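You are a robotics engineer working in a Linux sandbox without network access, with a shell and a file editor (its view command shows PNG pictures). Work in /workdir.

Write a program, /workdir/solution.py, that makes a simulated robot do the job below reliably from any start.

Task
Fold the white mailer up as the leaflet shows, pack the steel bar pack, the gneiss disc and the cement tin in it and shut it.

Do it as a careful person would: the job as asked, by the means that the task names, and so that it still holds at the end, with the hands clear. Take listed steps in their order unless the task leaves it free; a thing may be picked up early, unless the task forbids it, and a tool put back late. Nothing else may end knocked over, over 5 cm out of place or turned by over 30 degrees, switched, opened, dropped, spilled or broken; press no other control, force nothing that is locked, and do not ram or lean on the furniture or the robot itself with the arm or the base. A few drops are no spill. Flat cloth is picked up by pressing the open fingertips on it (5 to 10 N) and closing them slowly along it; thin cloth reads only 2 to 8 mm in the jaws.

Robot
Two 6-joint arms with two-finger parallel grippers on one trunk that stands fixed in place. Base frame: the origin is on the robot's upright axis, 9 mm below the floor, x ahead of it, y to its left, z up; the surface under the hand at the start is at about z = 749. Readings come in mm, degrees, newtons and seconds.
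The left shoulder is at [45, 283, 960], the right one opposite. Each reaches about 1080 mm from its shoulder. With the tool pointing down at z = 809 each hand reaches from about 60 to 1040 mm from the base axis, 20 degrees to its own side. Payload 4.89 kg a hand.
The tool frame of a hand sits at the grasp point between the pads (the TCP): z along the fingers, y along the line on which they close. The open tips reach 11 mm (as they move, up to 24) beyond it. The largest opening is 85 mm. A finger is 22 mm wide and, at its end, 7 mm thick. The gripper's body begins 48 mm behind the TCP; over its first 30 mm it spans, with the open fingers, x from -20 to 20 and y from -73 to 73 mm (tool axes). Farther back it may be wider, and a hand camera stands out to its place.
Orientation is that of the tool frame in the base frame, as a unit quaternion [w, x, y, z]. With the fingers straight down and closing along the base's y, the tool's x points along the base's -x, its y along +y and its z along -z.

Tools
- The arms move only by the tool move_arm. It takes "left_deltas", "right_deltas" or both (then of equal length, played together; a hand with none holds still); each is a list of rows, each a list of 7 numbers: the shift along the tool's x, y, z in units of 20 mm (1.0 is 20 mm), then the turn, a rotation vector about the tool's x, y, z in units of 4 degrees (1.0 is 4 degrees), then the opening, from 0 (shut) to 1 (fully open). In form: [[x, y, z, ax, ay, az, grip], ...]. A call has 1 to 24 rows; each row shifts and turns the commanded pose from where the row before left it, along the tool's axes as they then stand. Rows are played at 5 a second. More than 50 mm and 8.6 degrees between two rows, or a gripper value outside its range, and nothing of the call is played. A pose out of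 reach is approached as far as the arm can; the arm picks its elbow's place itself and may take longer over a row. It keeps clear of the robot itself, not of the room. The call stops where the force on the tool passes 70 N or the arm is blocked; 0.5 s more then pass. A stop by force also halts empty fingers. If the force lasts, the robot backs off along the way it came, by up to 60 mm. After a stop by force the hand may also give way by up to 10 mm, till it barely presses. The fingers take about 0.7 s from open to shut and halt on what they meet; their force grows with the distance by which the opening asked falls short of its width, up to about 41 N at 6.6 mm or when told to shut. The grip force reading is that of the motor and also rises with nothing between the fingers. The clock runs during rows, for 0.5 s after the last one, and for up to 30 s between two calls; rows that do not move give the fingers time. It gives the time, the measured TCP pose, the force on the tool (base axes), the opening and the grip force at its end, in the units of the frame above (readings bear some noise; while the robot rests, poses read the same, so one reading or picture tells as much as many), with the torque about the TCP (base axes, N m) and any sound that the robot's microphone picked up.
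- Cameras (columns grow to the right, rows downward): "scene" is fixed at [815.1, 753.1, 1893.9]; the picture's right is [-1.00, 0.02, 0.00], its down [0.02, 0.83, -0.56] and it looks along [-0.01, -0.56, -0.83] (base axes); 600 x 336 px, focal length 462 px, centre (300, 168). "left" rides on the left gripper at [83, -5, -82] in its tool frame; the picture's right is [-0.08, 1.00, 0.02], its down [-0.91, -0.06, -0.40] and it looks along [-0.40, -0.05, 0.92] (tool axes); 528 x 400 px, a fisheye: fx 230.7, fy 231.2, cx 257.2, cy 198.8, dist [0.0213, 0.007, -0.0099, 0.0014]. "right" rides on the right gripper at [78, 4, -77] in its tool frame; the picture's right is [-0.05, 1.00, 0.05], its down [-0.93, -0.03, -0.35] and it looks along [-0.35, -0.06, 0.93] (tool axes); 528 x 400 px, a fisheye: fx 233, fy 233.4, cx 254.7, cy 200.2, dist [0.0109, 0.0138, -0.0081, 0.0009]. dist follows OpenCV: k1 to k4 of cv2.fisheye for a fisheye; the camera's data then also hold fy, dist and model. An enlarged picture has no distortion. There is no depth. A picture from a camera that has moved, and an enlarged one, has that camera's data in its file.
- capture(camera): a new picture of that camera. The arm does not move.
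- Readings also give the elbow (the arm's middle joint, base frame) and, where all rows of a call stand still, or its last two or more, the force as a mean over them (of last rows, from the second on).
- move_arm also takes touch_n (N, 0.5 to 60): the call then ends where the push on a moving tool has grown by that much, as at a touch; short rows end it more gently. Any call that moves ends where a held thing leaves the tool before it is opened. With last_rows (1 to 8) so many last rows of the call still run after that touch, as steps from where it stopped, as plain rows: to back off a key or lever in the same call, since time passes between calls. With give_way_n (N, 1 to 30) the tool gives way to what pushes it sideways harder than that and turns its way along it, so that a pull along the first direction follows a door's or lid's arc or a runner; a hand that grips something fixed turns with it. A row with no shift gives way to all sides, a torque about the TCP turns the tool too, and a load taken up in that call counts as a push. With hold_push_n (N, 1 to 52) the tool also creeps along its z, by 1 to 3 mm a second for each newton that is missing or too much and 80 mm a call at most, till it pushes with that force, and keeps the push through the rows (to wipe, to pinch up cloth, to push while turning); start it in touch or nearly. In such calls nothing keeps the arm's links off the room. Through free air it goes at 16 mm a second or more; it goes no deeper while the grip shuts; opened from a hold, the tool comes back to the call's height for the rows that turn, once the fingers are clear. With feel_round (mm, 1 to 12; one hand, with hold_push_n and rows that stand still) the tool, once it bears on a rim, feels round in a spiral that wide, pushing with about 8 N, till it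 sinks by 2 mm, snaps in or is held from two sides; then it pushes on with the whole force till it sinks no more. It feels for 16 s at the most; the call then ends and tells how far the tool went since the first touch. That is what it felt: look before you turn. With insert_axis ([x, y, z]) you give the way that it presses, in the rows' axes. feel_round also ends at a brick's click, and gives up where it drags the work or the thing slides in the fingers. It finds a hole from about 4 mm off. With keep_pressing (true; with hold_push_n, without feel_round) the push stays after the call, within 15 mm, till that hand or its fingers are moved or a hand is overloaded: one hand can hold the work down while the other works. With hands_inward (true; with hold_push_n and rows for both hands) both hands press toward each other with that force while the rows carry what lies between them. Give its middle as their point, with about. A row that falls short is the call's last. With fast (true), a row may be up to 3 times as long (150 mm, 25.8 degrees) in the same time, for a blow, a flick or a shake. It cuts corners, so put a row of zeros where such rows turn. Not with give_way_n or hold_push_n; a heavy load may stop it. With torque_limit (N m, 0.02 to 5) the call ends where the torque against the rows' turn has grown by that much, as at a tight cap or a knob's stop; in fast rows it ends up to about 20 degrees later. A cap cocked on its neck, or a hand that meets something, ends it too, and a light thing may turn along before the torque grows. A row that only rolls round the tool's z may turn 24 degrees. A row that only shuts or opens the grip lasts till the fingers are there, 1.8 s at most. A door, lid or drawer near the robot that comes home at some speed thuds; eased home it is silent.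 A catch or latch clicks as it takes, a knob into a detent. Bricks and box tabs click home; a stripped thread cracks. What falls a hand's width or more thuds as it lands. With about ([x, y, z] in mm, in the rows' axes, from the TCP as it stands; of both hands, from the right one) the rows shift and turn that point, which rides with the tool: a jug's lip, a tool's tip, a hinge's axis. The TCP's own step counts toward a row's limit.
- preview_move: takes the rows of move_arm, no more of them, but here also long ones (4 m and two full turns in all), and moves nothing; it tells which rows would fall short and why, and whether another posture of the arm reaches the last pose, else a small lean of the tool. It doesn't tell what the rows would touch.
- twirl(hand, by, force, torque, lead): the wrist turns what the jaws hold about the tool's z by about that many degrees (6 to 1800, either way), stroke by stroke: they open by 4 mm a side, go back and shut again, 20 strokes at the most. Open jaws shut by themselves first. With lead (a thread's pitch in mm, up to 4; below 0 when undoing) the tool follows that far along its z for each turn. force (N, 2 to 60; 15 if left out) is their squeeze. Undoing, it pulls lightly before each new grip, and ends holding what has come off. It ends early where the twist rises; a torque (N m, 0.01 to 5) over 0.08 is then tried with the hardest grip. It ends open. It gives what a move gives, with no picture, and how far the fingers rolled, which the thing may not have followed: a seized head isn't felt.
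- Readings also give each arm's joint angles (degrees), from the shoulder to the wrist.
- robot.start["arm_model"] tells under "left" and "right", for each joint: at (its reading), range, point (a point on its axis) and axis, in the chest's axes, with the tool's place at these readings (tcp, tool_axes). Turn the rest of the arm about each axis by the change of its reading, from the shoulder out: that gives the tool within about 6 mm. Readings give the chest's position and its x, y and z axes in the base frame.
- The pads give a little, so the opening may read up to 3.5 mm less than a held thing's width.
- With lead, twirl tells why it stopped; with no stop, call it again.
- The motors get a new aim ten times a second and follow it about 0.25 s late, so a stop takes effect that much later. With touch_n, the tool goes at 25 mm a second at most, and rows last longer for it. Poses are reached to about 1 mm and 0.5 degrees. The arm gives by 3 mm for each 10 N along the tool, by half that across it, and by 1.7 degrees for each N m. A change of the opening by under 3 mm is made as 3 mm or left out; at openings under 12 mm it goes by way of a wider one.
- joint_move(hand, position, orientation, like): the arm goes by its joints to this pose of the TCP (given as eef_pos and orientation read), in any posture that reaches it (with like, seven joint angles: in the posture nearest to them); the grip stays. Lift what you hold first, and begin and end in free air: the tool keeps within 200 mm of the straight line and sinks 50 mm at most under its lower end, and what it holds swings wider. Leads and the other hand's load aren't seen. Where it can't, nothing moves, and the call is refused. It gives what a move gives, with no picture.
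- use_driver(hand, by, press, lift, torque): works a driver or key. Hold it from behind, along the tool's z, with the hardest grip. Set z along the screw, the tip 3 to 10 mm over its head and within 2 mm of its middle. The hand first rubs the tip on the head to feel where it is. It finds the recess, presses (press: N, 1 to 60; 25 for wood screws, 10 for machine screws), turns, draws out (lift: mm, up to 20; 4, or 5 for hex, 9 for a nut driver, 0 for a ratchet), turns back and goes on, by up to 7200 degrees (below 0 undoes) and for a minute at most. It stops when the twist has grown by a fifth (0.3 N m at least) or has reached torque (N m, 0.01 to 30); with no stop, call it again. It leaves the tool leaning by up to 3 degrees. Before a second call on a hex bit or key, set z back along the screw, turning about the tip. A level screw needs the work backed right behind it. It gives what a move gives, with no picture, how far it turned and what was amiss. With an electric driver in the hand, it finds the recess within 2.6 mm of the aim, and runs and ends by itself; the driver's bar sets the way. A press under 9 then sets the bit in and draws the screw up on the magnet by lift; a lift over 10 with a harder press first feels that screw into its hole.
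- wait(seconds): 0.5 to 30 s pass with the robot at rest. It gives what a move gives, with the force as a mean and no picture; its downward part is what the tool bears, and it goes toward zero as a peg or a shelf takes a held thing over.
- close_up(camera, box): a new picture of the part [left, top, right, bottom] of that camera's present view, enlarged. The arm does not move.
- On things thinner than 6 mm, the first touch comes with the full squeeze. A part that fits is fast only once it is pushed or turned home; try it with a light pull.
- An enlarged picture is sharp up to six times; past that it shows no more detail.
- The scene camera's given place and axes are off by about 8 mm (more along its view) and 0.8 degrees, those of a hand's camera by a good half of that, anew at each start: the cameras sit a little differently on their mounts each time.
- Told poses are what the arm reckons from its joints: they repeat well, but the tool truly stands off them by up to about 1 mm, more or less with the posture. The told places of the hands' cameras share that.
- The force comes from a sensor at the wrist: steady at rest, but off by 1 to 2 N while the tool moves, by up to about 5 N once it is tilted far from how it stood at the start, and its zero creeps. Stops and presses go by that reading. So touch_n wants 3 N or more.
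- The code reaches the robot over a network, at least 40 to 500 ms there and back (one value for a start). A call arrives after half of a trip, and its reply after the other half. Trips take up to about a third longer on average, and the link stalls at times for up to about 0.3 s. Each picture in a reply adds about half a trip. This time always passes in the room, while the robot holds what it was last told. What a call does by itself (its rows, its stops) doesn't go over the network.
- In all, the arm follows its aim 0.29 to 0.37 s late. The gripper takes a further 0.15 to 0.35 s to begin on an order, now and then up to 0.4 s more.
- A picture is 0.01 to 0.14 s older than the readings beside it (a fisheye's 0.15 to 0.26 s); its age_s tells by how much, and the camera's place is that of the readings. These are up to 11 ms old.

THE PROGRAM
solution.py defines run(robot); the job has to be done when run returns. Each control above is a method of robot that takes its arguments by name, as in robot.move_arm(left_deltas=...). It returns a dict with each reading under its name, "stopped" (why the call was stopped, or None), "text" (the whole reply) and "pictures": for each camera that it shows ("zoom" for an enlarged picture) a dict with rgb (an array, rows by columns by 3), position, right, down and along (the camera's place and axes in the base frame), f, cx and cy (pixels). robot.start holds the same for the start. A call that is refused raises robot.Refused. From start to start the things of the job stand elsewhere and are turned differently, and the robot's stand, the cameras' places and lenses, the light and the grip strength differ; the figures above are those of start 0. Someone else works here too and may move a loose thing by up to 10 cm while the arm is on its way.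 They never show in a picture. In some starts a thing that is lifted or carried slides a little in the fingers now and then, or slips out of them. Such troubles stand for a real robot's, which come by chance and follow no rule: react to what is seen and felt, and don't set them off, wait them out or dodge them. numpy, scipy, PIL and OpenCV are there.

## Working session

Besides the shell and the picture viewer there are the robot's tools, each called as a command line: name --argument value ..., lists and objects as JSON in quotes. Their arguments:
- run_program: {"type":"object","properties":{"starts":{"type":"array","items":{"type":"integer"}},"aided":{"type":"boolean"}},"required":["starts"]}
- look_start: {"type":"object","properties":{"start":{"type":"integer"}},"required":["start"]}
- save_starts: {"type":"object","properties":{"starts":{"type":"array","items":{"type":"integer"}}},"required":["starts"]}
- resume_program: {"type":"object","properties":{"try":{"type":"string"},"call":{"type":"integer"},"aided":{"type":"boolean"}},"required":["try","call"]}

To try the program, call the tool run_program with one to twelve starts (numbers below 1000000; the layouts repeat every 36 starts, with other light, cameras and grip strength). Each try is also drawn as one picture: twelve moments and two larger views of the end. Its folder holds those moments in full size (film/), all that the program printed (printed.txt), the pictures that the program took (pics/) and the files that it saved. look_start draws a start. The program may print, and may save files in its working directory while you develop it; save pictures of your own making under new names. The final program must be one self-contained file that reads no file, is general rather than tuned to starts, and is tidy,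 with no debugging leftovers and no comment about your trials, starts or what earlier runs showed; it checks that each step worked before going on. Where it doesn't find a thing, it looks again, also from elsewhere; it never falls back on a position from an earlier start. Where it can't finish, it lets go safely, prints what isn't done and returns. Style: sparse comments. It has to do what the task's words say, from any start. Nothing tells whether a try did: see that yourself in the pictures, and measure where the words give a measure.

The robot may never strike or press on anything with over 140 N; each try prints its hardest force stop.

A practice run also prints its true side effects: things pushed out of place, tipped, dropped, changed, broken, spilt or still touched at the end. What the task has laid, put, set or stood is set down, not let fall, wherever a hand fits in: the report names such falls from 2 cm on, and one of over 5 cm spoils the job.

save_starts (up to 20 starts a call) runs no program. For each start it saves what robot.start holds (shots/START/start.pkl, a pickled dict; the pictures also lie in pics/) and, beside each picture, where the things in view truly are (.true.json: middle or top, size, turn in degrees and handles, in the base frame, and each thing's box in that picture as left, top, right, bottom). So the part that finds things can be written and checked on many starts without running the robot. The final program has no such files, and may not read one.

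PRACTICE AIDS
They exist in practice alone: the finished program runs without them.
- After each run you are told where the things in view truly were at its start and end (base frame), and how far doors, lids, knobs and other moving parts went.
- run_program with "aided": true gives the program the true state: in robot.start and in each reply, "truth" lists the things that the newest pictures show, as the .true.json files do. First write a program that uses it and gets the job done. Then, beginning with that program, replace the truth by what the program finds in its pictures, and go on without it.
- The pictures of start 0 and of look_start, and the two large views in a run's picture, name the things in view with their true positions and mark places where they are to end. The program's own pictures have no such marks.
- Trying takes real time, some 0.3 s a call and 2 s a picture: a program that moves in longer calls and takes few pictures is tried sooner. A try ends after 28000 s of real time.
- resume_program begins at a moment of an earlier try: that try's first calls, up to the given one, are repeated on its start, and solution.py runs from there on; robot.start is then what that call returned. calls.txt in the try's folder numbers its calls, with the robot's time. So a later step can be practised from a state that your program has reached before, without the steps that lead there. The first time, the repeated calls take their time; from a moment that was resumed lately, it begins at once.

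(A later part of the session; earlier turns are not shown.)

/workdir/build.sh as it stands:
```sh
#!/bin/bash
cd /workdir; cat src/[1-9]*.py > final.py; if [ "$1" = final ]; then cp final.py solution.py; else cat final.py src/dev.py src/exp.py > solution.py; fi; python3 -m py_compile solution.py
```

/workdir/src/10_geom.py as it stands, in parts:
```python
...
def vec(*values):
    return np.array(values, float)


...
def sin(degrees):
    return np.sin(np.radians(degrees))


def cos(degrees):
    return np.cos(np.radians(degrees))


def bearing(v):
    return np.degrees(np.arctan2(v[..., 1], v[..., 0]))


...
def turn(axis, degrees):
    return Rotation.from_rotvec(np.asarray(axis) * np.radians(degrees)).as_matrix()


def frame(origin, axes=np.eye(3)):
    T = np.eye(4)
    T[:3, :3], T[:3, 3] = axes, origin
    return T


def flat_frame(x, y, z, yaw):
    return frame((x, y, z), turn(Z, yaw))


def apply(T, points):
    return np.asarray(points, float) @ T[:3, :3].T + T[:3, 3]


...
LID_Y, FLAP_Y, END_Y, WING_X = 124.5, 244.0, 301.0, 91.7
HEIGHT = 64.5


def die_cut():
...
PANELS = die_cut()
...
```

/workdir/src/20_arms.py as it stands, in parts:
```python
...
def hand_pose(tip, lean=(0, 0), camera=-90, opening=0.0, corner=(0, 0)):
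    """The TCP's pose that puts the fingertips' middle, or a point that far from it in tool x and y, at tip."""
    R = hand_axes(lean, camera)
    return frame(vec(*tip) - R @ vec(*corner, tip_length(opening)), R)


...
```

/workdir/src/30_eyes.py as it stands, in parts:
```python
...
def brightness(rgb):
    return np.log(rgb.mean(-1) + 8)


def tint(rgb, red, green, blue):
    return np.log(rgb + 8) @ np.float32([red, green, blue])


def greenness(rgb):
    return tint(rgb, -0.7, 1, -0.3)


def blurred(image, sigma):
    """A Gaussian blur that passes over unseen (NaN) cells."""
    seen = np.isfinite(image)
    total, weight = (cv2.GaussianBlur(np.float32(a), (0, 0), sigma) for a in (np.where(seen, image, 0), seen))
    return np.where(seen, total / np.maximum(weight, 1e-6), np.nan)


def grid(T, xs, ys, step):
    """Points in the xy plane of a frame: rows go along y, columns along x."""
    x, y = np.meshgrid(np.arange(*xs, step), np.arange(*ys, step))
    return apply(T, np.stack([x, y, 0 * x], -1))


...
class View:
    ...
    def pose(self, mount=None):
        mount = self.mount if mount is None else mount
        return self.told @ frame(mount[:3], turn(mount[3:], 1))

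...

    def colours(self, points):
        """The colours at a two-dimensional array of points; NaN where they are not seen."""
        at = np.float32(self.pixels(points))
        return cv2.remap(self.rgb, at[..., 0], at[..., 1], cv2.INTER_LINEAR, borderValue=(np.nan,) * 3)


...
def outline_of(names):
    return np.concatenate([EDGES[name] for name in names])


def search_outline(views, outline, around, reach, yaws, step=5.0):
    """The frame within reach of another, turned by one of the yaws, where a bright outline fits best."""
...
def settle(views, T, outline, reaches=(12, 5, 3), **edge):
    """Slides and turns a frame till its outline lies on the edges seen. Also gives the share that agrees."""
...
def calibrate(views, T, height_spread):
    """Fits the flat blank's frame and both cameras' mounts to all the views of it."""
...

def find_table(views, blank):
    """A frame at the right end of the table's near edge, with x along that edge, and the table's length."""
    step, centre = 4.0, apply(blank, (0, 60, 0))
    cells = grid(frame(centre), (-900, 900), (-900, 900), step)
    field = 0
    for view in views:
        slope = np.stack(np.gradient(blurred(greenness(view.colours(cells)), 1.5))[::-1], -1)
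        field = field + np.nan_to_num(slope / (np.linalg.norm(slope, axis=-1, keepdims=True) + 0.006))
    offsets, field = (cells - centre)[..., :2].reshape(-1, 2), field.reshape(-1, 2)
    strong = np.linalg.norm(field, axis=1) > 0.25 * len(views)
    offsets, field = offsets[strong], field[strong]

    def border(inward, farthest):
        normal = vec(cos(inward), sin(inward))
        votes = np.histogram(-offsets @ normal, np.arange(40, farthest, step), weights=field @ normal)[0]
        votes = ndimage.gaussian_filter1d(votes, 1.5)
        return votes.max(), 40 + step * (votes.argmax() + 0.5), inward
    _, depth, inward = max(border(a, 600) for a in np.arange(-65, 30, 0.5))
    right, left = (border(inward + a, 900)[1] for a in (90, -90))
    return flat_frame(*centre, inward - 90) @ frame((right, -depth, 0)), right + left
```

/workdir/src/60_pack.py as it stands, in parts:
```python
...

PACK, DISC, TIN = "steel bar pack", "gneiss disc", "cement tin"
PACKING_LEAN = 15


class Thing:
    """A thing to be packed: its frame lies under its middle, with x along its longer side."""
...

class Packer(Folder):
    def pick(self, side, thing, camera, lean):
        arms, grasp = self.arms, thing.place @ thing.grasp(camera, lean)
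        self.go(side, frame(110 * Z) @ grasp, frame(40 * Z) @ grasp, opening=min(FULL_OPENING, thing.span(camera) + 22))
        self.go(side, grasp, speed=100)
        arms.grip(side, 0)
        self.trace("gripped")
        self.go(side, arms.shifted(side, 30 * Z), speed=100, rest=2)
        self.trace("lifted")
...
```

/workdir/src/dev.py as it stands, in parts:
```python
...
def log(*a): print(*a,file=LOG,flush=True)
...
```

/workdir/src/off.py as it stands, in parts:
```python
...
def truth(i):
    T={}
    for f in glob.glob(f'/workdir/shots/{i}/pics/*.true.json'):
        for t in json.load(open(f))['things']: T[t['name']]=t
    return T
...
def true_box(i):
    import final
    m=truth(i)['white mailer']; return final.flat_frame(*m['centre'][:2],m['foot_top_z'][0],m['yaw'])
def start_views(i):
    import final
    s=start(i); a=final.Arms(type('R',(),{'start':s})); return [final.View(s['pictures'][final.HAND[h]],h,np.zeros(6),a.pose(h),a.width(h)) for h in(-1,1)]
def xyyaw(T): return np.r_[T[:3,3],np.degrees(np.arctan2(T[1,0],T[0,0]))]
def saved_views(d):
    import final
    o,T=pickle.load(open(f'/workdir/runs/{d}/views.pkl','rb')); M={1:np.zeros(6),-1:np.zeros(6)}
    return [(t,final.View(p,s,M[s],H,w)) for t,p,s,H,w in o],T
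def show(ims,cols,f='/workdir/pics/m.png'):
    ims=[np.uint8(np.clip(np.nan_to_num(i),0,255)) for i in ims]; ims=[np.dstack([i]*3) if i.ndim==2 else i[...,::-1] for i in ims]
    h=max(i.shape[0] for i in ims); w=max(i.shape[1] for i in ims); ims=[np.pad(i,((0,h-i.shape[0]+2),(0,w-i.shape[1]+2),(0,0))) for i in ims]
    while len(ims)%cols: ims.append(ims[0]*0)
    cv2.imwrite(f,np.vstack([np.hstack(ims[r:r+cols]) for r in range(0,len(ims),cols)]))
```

View /workdir/pics/m.png

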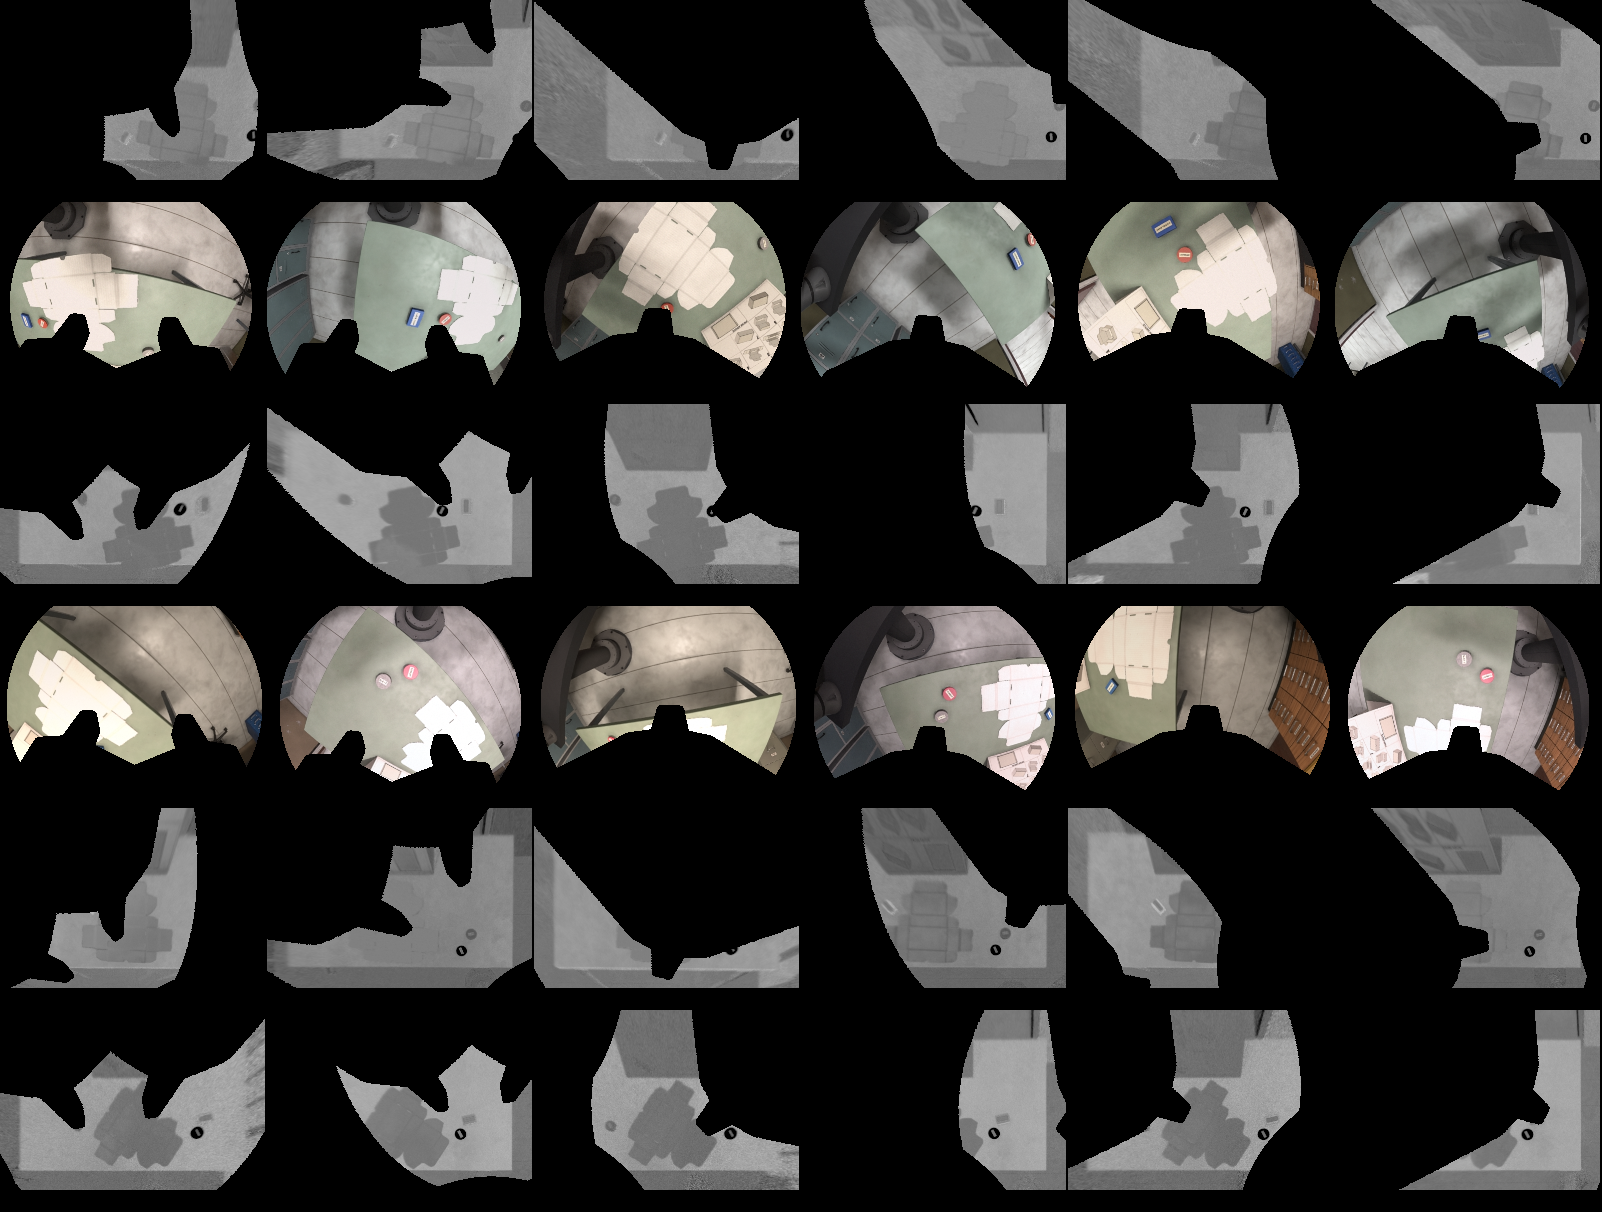

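```bash
cd /workdir && python3 - <<'EOF'
s=open('/workdir/src/30_eyes.py').read()
s=s[:s.index("def find_table")]
open('/workdir/src/30_eyes.py','w').write(s.rstrip()+"\n")
s=open('/workdir/src/60_pack.py').read()
i=s.index("PACK, DISC"); j=s.index("class Packer")
open('/workdir/src/60_pack.py','w').write(s[:i]+"PACKING_LEAN = 15\n\n\n"+s[j:])
EOF
cat > src/32_table.py <<'EOF'


def flat_blank_distances():
    """Distances from the flat blank, on a grid of 1 mm with the box frame's origin in its middle."""
    outside_blank = np.ones((1001, 1001), np.uint8)
    for panel in PANELS.values():
        cv2.fillPoly(outside_blank, [np.int32(np.round(panel[3])) + 500], 0)
    return cv2.distanceTransform(outside_blank, cv2.DIST_L2, 5)


BLANK_DISTANCES = flat_blank_distances()


def off_blank(blank, points):
    at = np.clip(np.round(apply(np.linalg.inv(blank), points)).astype(int) + 500, 0, 1000)
    return BLANK_DISTANCES[at[..., 1], at[..., 0]]


def seen_mean(layers):
    """The mean over those views that see a cell; 0 where none does."""
    return np.nansum(layers, 0) / np.maximum(np.isfinite(layers).sum(0), 1)


class Table:
    """Its frame lies at the right end of the near edge, with x along that edge and y away from the robot."""

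    STEP = 5.0

    def __init__(self, views, blank):
        centre = apply(blank, BLANK_MIDDLE)
        cells = grid(frame(centre), (-950, 950), (-950, 950), self.STEP)
        beside = np.where(off_blank(blank, cells) > 8, 1, np.nan)
        slopes = []
        for view in views:
            slope = np.stack(np.gradient(blurred(greenness(view.colours(cells)) * beside, 1.5))[::-1], -1)
            slopes.append(slope / (np.linalg.norm(slope, axis=-1, keepdims=True) + 0.01))
        offsets, field = (cells - centre)[..., :2].reshape(-1, 2), seen_mean(slopes).reshape(-1, 2)
        strong = np.linalg.norm(field, axis=1) > 0.25
        offsets, field = offsets[strong], field[strong]

        def border(inward, farthest):
            normal = vec(cos(inward), sin(inward))
            votes = np.histogram(-offsets @ normal, np.arange(30, farthest, self.STEP), weights=(field @ normal) ** 3)[0]
            votes = ndimage.gaussian_filter1d(votes, 1.5)
            return votes.max(), 30 + self.STEP * (votes.argmax() + 0.5), inward
        _, depth, inward = max(border(a, 500) for a in np.arange(-70, 30, 0.5))
        right, left = (border(inward + a, 900)[1] for a in (90, -90))
        self.frame, self.length = flat_frame(*centre, inward - 90) @ frame((right, -depth, 0)), right + left
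        self.cells = grid(self.frame, (-self.length, 0), (0, 900), self.STEP)
        self.room = self.room_from_obstacles(views, blank)

    def room_from_obstacles(self, views, blank):
        """Each cell's distance from the leaflet and from whatever else is large and is not the table's top."""
        beside = off_blank(blank, self.cells) > 12
        bare = []
        for view in views:
            rgb = view.colours(self.cells)
            green, light = blurred(greenness(rgb), 2), blurred(brightness(rgb), 2)
            sample = beside & np.isfinite(green) & (np.arange(len(green)) * self.STEP < 450)[:, None]
            if sample.sum() > 500:
                plain = (green > np.median(green[sample]) - 0.04) & (light < np.median(light[sample]) + 0.35)
                bare.append(np.where(np.isfinite(green), plain, np.nan))
        taken = ndimage.binary_opening(beside & (seen_mean(bare) < 0.3), np.ones((21, 21)), border_value=1)
        return ndimage.distance_transform_edt(~taken) * self.STEP

    def local(self, points):
        return apply(np.linalg.inv(self.frame), points)

    def refine_edge(self, views, blank):
        u = self.local(blank[:3, 3])[0] + np.arange(-420, 420, 7.0)
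        edge = np.array([[(x, 0, 0), -Y] for x in u[u < -20]])
        edge = edge[off_blank(blank, apply(self.frame, edge[:, 0])) > 14]
        self.frame = settle(views, self.frame, edge, (12, 6, 6), feature=greenness, least=0.02)[0]


# ---------------------------------------------------------------- the things to pack

PACK, DISC, TIN = "steel bar pack", "gneiss disc", "cement tin"
TINTS = {PACK: (-1, 0, 1), TIN: (1, -1, 0), DISC: (0.7, -1, 0.3)}
LEAST_CONTRAST = {PACK: 0.15, TIN: 0.2, DISC: 0.025}
THING_HEIGHT = 18.0


class Thing:
    """Its frame lies under its middle, with x along its longer side."""

    def __init__(self, name, place, length, width):
        self.name, self.place, self.length, self.width = name, place, length, width

    @property
    def middle(self):
        return self.place[:3, 3]

    def span(self, camera):
        return self.length if camera % 180 == 90 else self.width

    def grasp(self, camera, lean):
        """The hand's pose in the thing's frame, leaning toward its camera about the line on which it closes."""
        toward = vec(cos(camera), sin(camera))
        height = 2.5 + 11 * abs(sin(lean))
        return hand_pose((*(height - 10) * sin(lean) * toward, height), lean * toward, camera, self.span(camera))


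def likeness(name, view, cells, blank):
    """How much of the thing's colour the cells show. The grey disc is not sought on the card or the other things."""
    rgb = view.colours(cells)
    level = tint(rgb, *TINTS[name])
    if name == DISC:
        for other in (PACK, TIN):
            colour = tint(rgb, *TINTS[other])
            vivid = colour > np.nanmedian(np.r_[colour.ravel(), 0]) + 0.4
            if vivid.any():
                level[ndimage.distance_transform_edt(~vivid) * np.linalg.norm(cells[0, 1] - cells[0, 0]) < 14] = np.nan
        if blank is not None:
            level[off_blank(blank, view.cast(cells, blank[2, 3])) < 7] = np.nan
    return level


def spot_thing(name, views, cells, blank=None):
    """The cell around which the thing's colour stands out most from all sides, or None."""
    step = np.linalg.norm(cells[0, 1] - cells[0, 0])
    radius = int((55 if name == PACK else 45) / step)
    ring = cv2.circle(np.zeros((2 * radius + 1,) * 2, np.uint8), (radius, radius), radius, 1)
    scores = []
    for view in views:
        level = likeness(name, view, cells + THING_HEIGHT / 2 * Z, blank)
        share = cv2.GaussianBlur(np.float32(np.isfinite(level)), (0, 0), 14 / step)
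        around = cv2.dilate(np.float32(np.where(share > 0.7, np.nan_to_num(blurred(level, 8 / step), nan=-9), -9)), ring)
        scores.append(np.where((share > 0.7) & (around > -9), blurred(level, 12 / step) - around, np.nan))
    score = np.nansum(scores, 0) / (np.isfinite(scores).sum(0) + 0.1 * len(views))
    log("   spot", name, score.max().round(3))
    return cells.reshape(-1, 3)[score.argmax()] if score.max() > LEAST_CONTRAST[name] else None


def measure_thing(name, view, middle, blank=None):
    """Fits the thing's shape to its silhouette near a point. Gives None unless it fits."""
    cells = grid(frame(middle + THING_HEIGHT / 2 * Z), (-66, 67), (-66, 67), 1.5)
    level = blurred(likeness(name, view, cells, blank), 1)
    radii = np.linalg.norm((cells - middle)[..., :2], axis=-1)
    seen = np.isfinite(level)
    if seen[radii < 28].mean() < 0.75 or not seen[radii > 48].any():
        return None
    low, high = np.median(level[seen & (radii > 48)]), np.percentile(level[seen & (radii < 24)], 70)
    cover = np.clip((level[seen] - low) / max(high - low, 0.02) * 2 - 0.5, 0, 1)
    layers = np.array([view.cast(cells[seen], middle[2] + z) - middle for z in np.linspace(0, THING_HEIGHT, 4)])[..., :2]

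    def silhouette(p):
        x, y, yaw, length, width = p
        offsets = (layers - (x, y)) @ turn(Z, yaw)[:2, :2]
        if name == PACK:
            return (abs(offsets) - (length / 2, width / 2)).max(-1).min(0)
        return np.linalg.norm(offsets, axis=-1).min(0) - width / 2

    usual = vec(70, 45) if name == PACK else vec(53, 53)
    near = (cells - middle)[seen][(cover > 0.5) & (radii[seen] < 48), :2]
    p = np.r_[0, 0, bearing(np.linalg.eigh(near.T @ near)[1][:, 1]), usual]
    for softness in (3, 1):
        p = least_squares(lambda q: np.r_[0.5 - 0.5 * np.tanh(silhouette(q) / softness) - cover, (q[3:] - usual) * softness ** 2 / 4],
                          p, max_nfev=20).x
    distance = silhouette(p)
    inner, outer = cover[(distance > -6) & (distance < -1.5)], cover[(distance > 2) & (distance < 7)]
    if not (inner.size and outer.size) or inner.mean() - outer.mean() < 0.45 or abs(p[3:] / usual - 1).max() > 0.25:
        return None
    return Thing(name, flat_frame(*(middle + vec(*p[:2], 0)), p[2] * (name == PACK)), p[3 if name == PACK else 4], p[4])
EOF
python3 - <<'EOF'
s=open('/workdir/src/30_eyes.py').read()
s=s.replace('''    def colours(self, points):''','''    def cast(self, points, height):
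        """Where the lines of sight through the points are at that height."""
        eye = self.pose()[:3, 3]
        return eye + (points - eye) * (height - eye[2]) / (points[..., 2:] - eye[2])

    def colours(self, points):''')
open('/workdir/src/30_eyes.py','w').write(s)
s=open('/workdir/src/10_geom.py').read()
s=s.replace("HEIGHT = 64.5\n","HEIGHT = 64.5\nBLANK_MIDDLE = vec(0, 60, 0)\n")
open('/workdir/src/10_geom.py','w').write(s)
EOF
./build.sh; cat > /tmp/t.py <<'EOF'
import sys,time; sys.path[:0]=['/workdir/src','/workdir']
from off import *; from final import *; import final
sc=[]; final.log=lambda *a: sc.append(a[-1])
np.set_printoptions(precision=0,suppress=True,linewidth=200)
O=outline_of(PANELS); ims=[]; D={}
for i in ['33','29','22','2']+list(range(36)):
    if isinstance(i,str): V=[v for t,v in saved_views(f'030_start{i}')[0]]; i=int(i)
    else: V=start_views(i)
    B=true_box(i); TT=truth(i)
    T=search_outline(V[:2],O,flat_frame(680,200,745,0),450,range(0,360,4),6.); T[2,3]=B[2,3]; T=calibrate(V,T,.3)
    t=Table(V,T); a=t.frame; t.refine_edge(V,T); o=[]; D.setdefault(i,(t,B))
    for n in TINTS:
        m=spot_thing(n,V,t.cells[:135],T); c=np.array(TT[n]['centre'])
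        if m is None: o.append('%-26s'%('none %.2f'%sc[-1])); continue
        th=next(filter(None,(measure_thing(n,v,m,T) for v in sorted(V,key=lambda v:np.linalg.norm(v.told[:3,3]-m)))),None)
        o.append('%-26s'%('%.2f d%.0f '%(sc[-1],np.hypot(*(m-c)[:2]))+('nofit' if th is None else 'e%.0f %s'%(np.hypot(*(th.middle-c)[:2]),np.r_[th.length-TT[n]['size'][0],th.width-TT[n]['size'][1],(xyyaw(th.place)[3]-TT[n]['yaw']+90)%180-90][:3 if n==PACK else 1].round().astype(int)))))
    print('%2d'%i,t.length,xyyaw(np.linalg.inv(a)@t.frame)[[1,3]],*o)
    ims.append(np.minimum(t.room[::-1],255))
pickle.dump(D,open('/workdir/pics/tables.pkl','wb'))
show([i[::2,::2] for i in ims],10)
EOF
python3 /tmp/t.py
```

```text
33 1195.0 [13.  1.] 0.17 d9 e1 [-1 -9  0]      none 0.16                  0.03 d2 e1 [0]            
29 1200.0 [2. 0.] none 0.01                  none 0.17                  0.03 d5 e6 [-3]           
22 1200.0 [ 0. -0.] none 0.06                  none 0.16                  0.06 d100 nofit           
 2 1200.0 [0. 0.] none 0.12                  0.24 d3 e2 [-1]            0.05 d3 e2 [-3]           
 0 1145.0 [-8. -0.] none 0.01                  0.23 d3 e1 [0]             0.10 d171 e171 [3]        
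 1 1190.0 [-6. -0.] none 0.12                  0.27 d8 e4 [-4]            0.05 d3 e5 [-6]           
 2 1195.0 [-0.  0.] none 0.07                  none 0.14                  0.03 d22 nofit            
 3 1230.0 [-27.  -2.] none 0.04                  none 0.17                  0.04 d2 e2 [-1]           
 4 965.0 [3. 0.] none 0.04                  0.20 d19 e5 [-6]           0.06 d6 e3 [1]            
 5 1220.0 [-0. -0.] none 0.08                  none 0.17                  0.08 d777 nofit           
 6 1220.0 [4. 1.] none 0.13                  none 0.15                  0.03 d1 e2 [-4]           
 7 1195.0 [-3. -0.] none 0.13                  0.23 d4 e3 [-1]            0.05 d4 e4 [-3]           
 8 910.0 [-6. -0.] none 0.06                  0.22 d5 e2 [0]             0.03 d20 e6 [-5]          
 9 940.0 [-18.  -1.] 0.16 d8 e2 [1 2 0]         0.27 d6 e2 [2]             0.05 d627 e638 [-2]       
10 1190.0 [-6. -0.] 0.18 d14 e4 [-5 -1 -1]     0.20 d3 e2 [1]             0.04 d854 nofit           
11 935.0 [-7. -0.] none 0.10                  none 0.15                  0.05 d5 e1 [-1]           
12 1190.0 [-13.  -1.] none 0.15                  none 0.17                  0.03 d2 e5 [1]            
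13 1200.0 [0. 0.] 0.19 d11 e0 [ 0 -2  0]     0.32 d2 e1 [1]             0.05 d7 e6 [-8]           
14 1015.0 [-6. -0.] 0.19 d6 e3 [ 0 -5  1]      0.22 d5 e3 [0]             0.05 d5 e3 [-1]           
15 1185.0 [-2. -0.] 0.16 d18 e5 [-4 -2  1]     none 0.20                  0.04 d4 e5 [-1]           
16 1210.0 [-6. -0.] 0.21 d11 e10 [-4 -4  0]    0.26 d4 e6 [3]             0.13 d247 nofit           
17 1005.0 [4. 1.] 0.15 d8 e3 [0 2 0]         none 0.16                  0.06 d3 e3 [-2]           
18 1195.0 [-4. -0.] none 0.10                  0.23 d3 e4 [1]             0.06 d4 e4 [-1]           
19 1195.0 [-7. -0.] none 0.10                  0.22 d3 e3 [-2]            0.05 d6 e5 [-2]           
20 1205.0 [0. 0.] 0.16 d21 nofit             none 0.17                  0.05 d2 e2 [-2]           
21 1205.0 [-5. -0.] 0.17 d7 e2 [0 0 0]         0.27 d5 e5 [-7]            0.06 d3 e3 [-3]           
22 1275.0 [-8. -0.] none 0.13                  none 0.12                  0.10 d105 nofit           
23 1200.0 [-5. -1.] none 0.09                  none 0.15                  0.06 d5 e6 [-6]           
24 900.0 [-2.  0.] none 0.01                  none 0.17                  0.04 d25 e5 [-3]          
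25 1215.0 [0. 0.] 0.16 d11 e4 [-5  1 -1]     0.21 d2 e2 [-4]            0.05 d4 e2 [1]            
26 945.0 [-4. -0.] 0.18 d7 e2 [-2  2  0]      0.35 d9 nofit              0.03 d6 e1 [0]            
27 1205.0 [-10.  -1.] none 0.10                  none 0.08                  0.04 d8 e6 [-3]           
28 1200.0 [-0. -0.] none 0.11                  0.24 d4 e3 [-1]            0.03 d8 e4 [-7]           
29 1205.0 [3. 0.] 0.15 d11 e2 [-2  0 -1]     0.25 d1 e4 [-5]            0.05 d6 e7 [-3]           
30 1190.0 [-2. -0.] none 0.10                  0.22 d4 e3 [-1]            0.04 d456 nofit           
31 1195.0 [-15.  -0.] 0.16 d8 e2 [0 2 1]         0.27 d2 e2 [-1]            0.07 d7 e5 [-4]           
32 910.0 [-5. -0.] none 0.09                  0.30 d20 e3 [-9]           0.05 d5 e4 [0]            
33 1075.0 [9. 1.] 0.17 d17 e6 [-2 -9  0]     none 0.06                  0.04 d5 e6 [0]            
34 950.0 [-1.  0.] none 0.14                  0.29 d20 e9 [-8]           0.06 d6 e4 [-2]           
35 1195.0 [-3. -0.] none 0.11                  none 0.20                  0.03 d2 e6 [2]            
```

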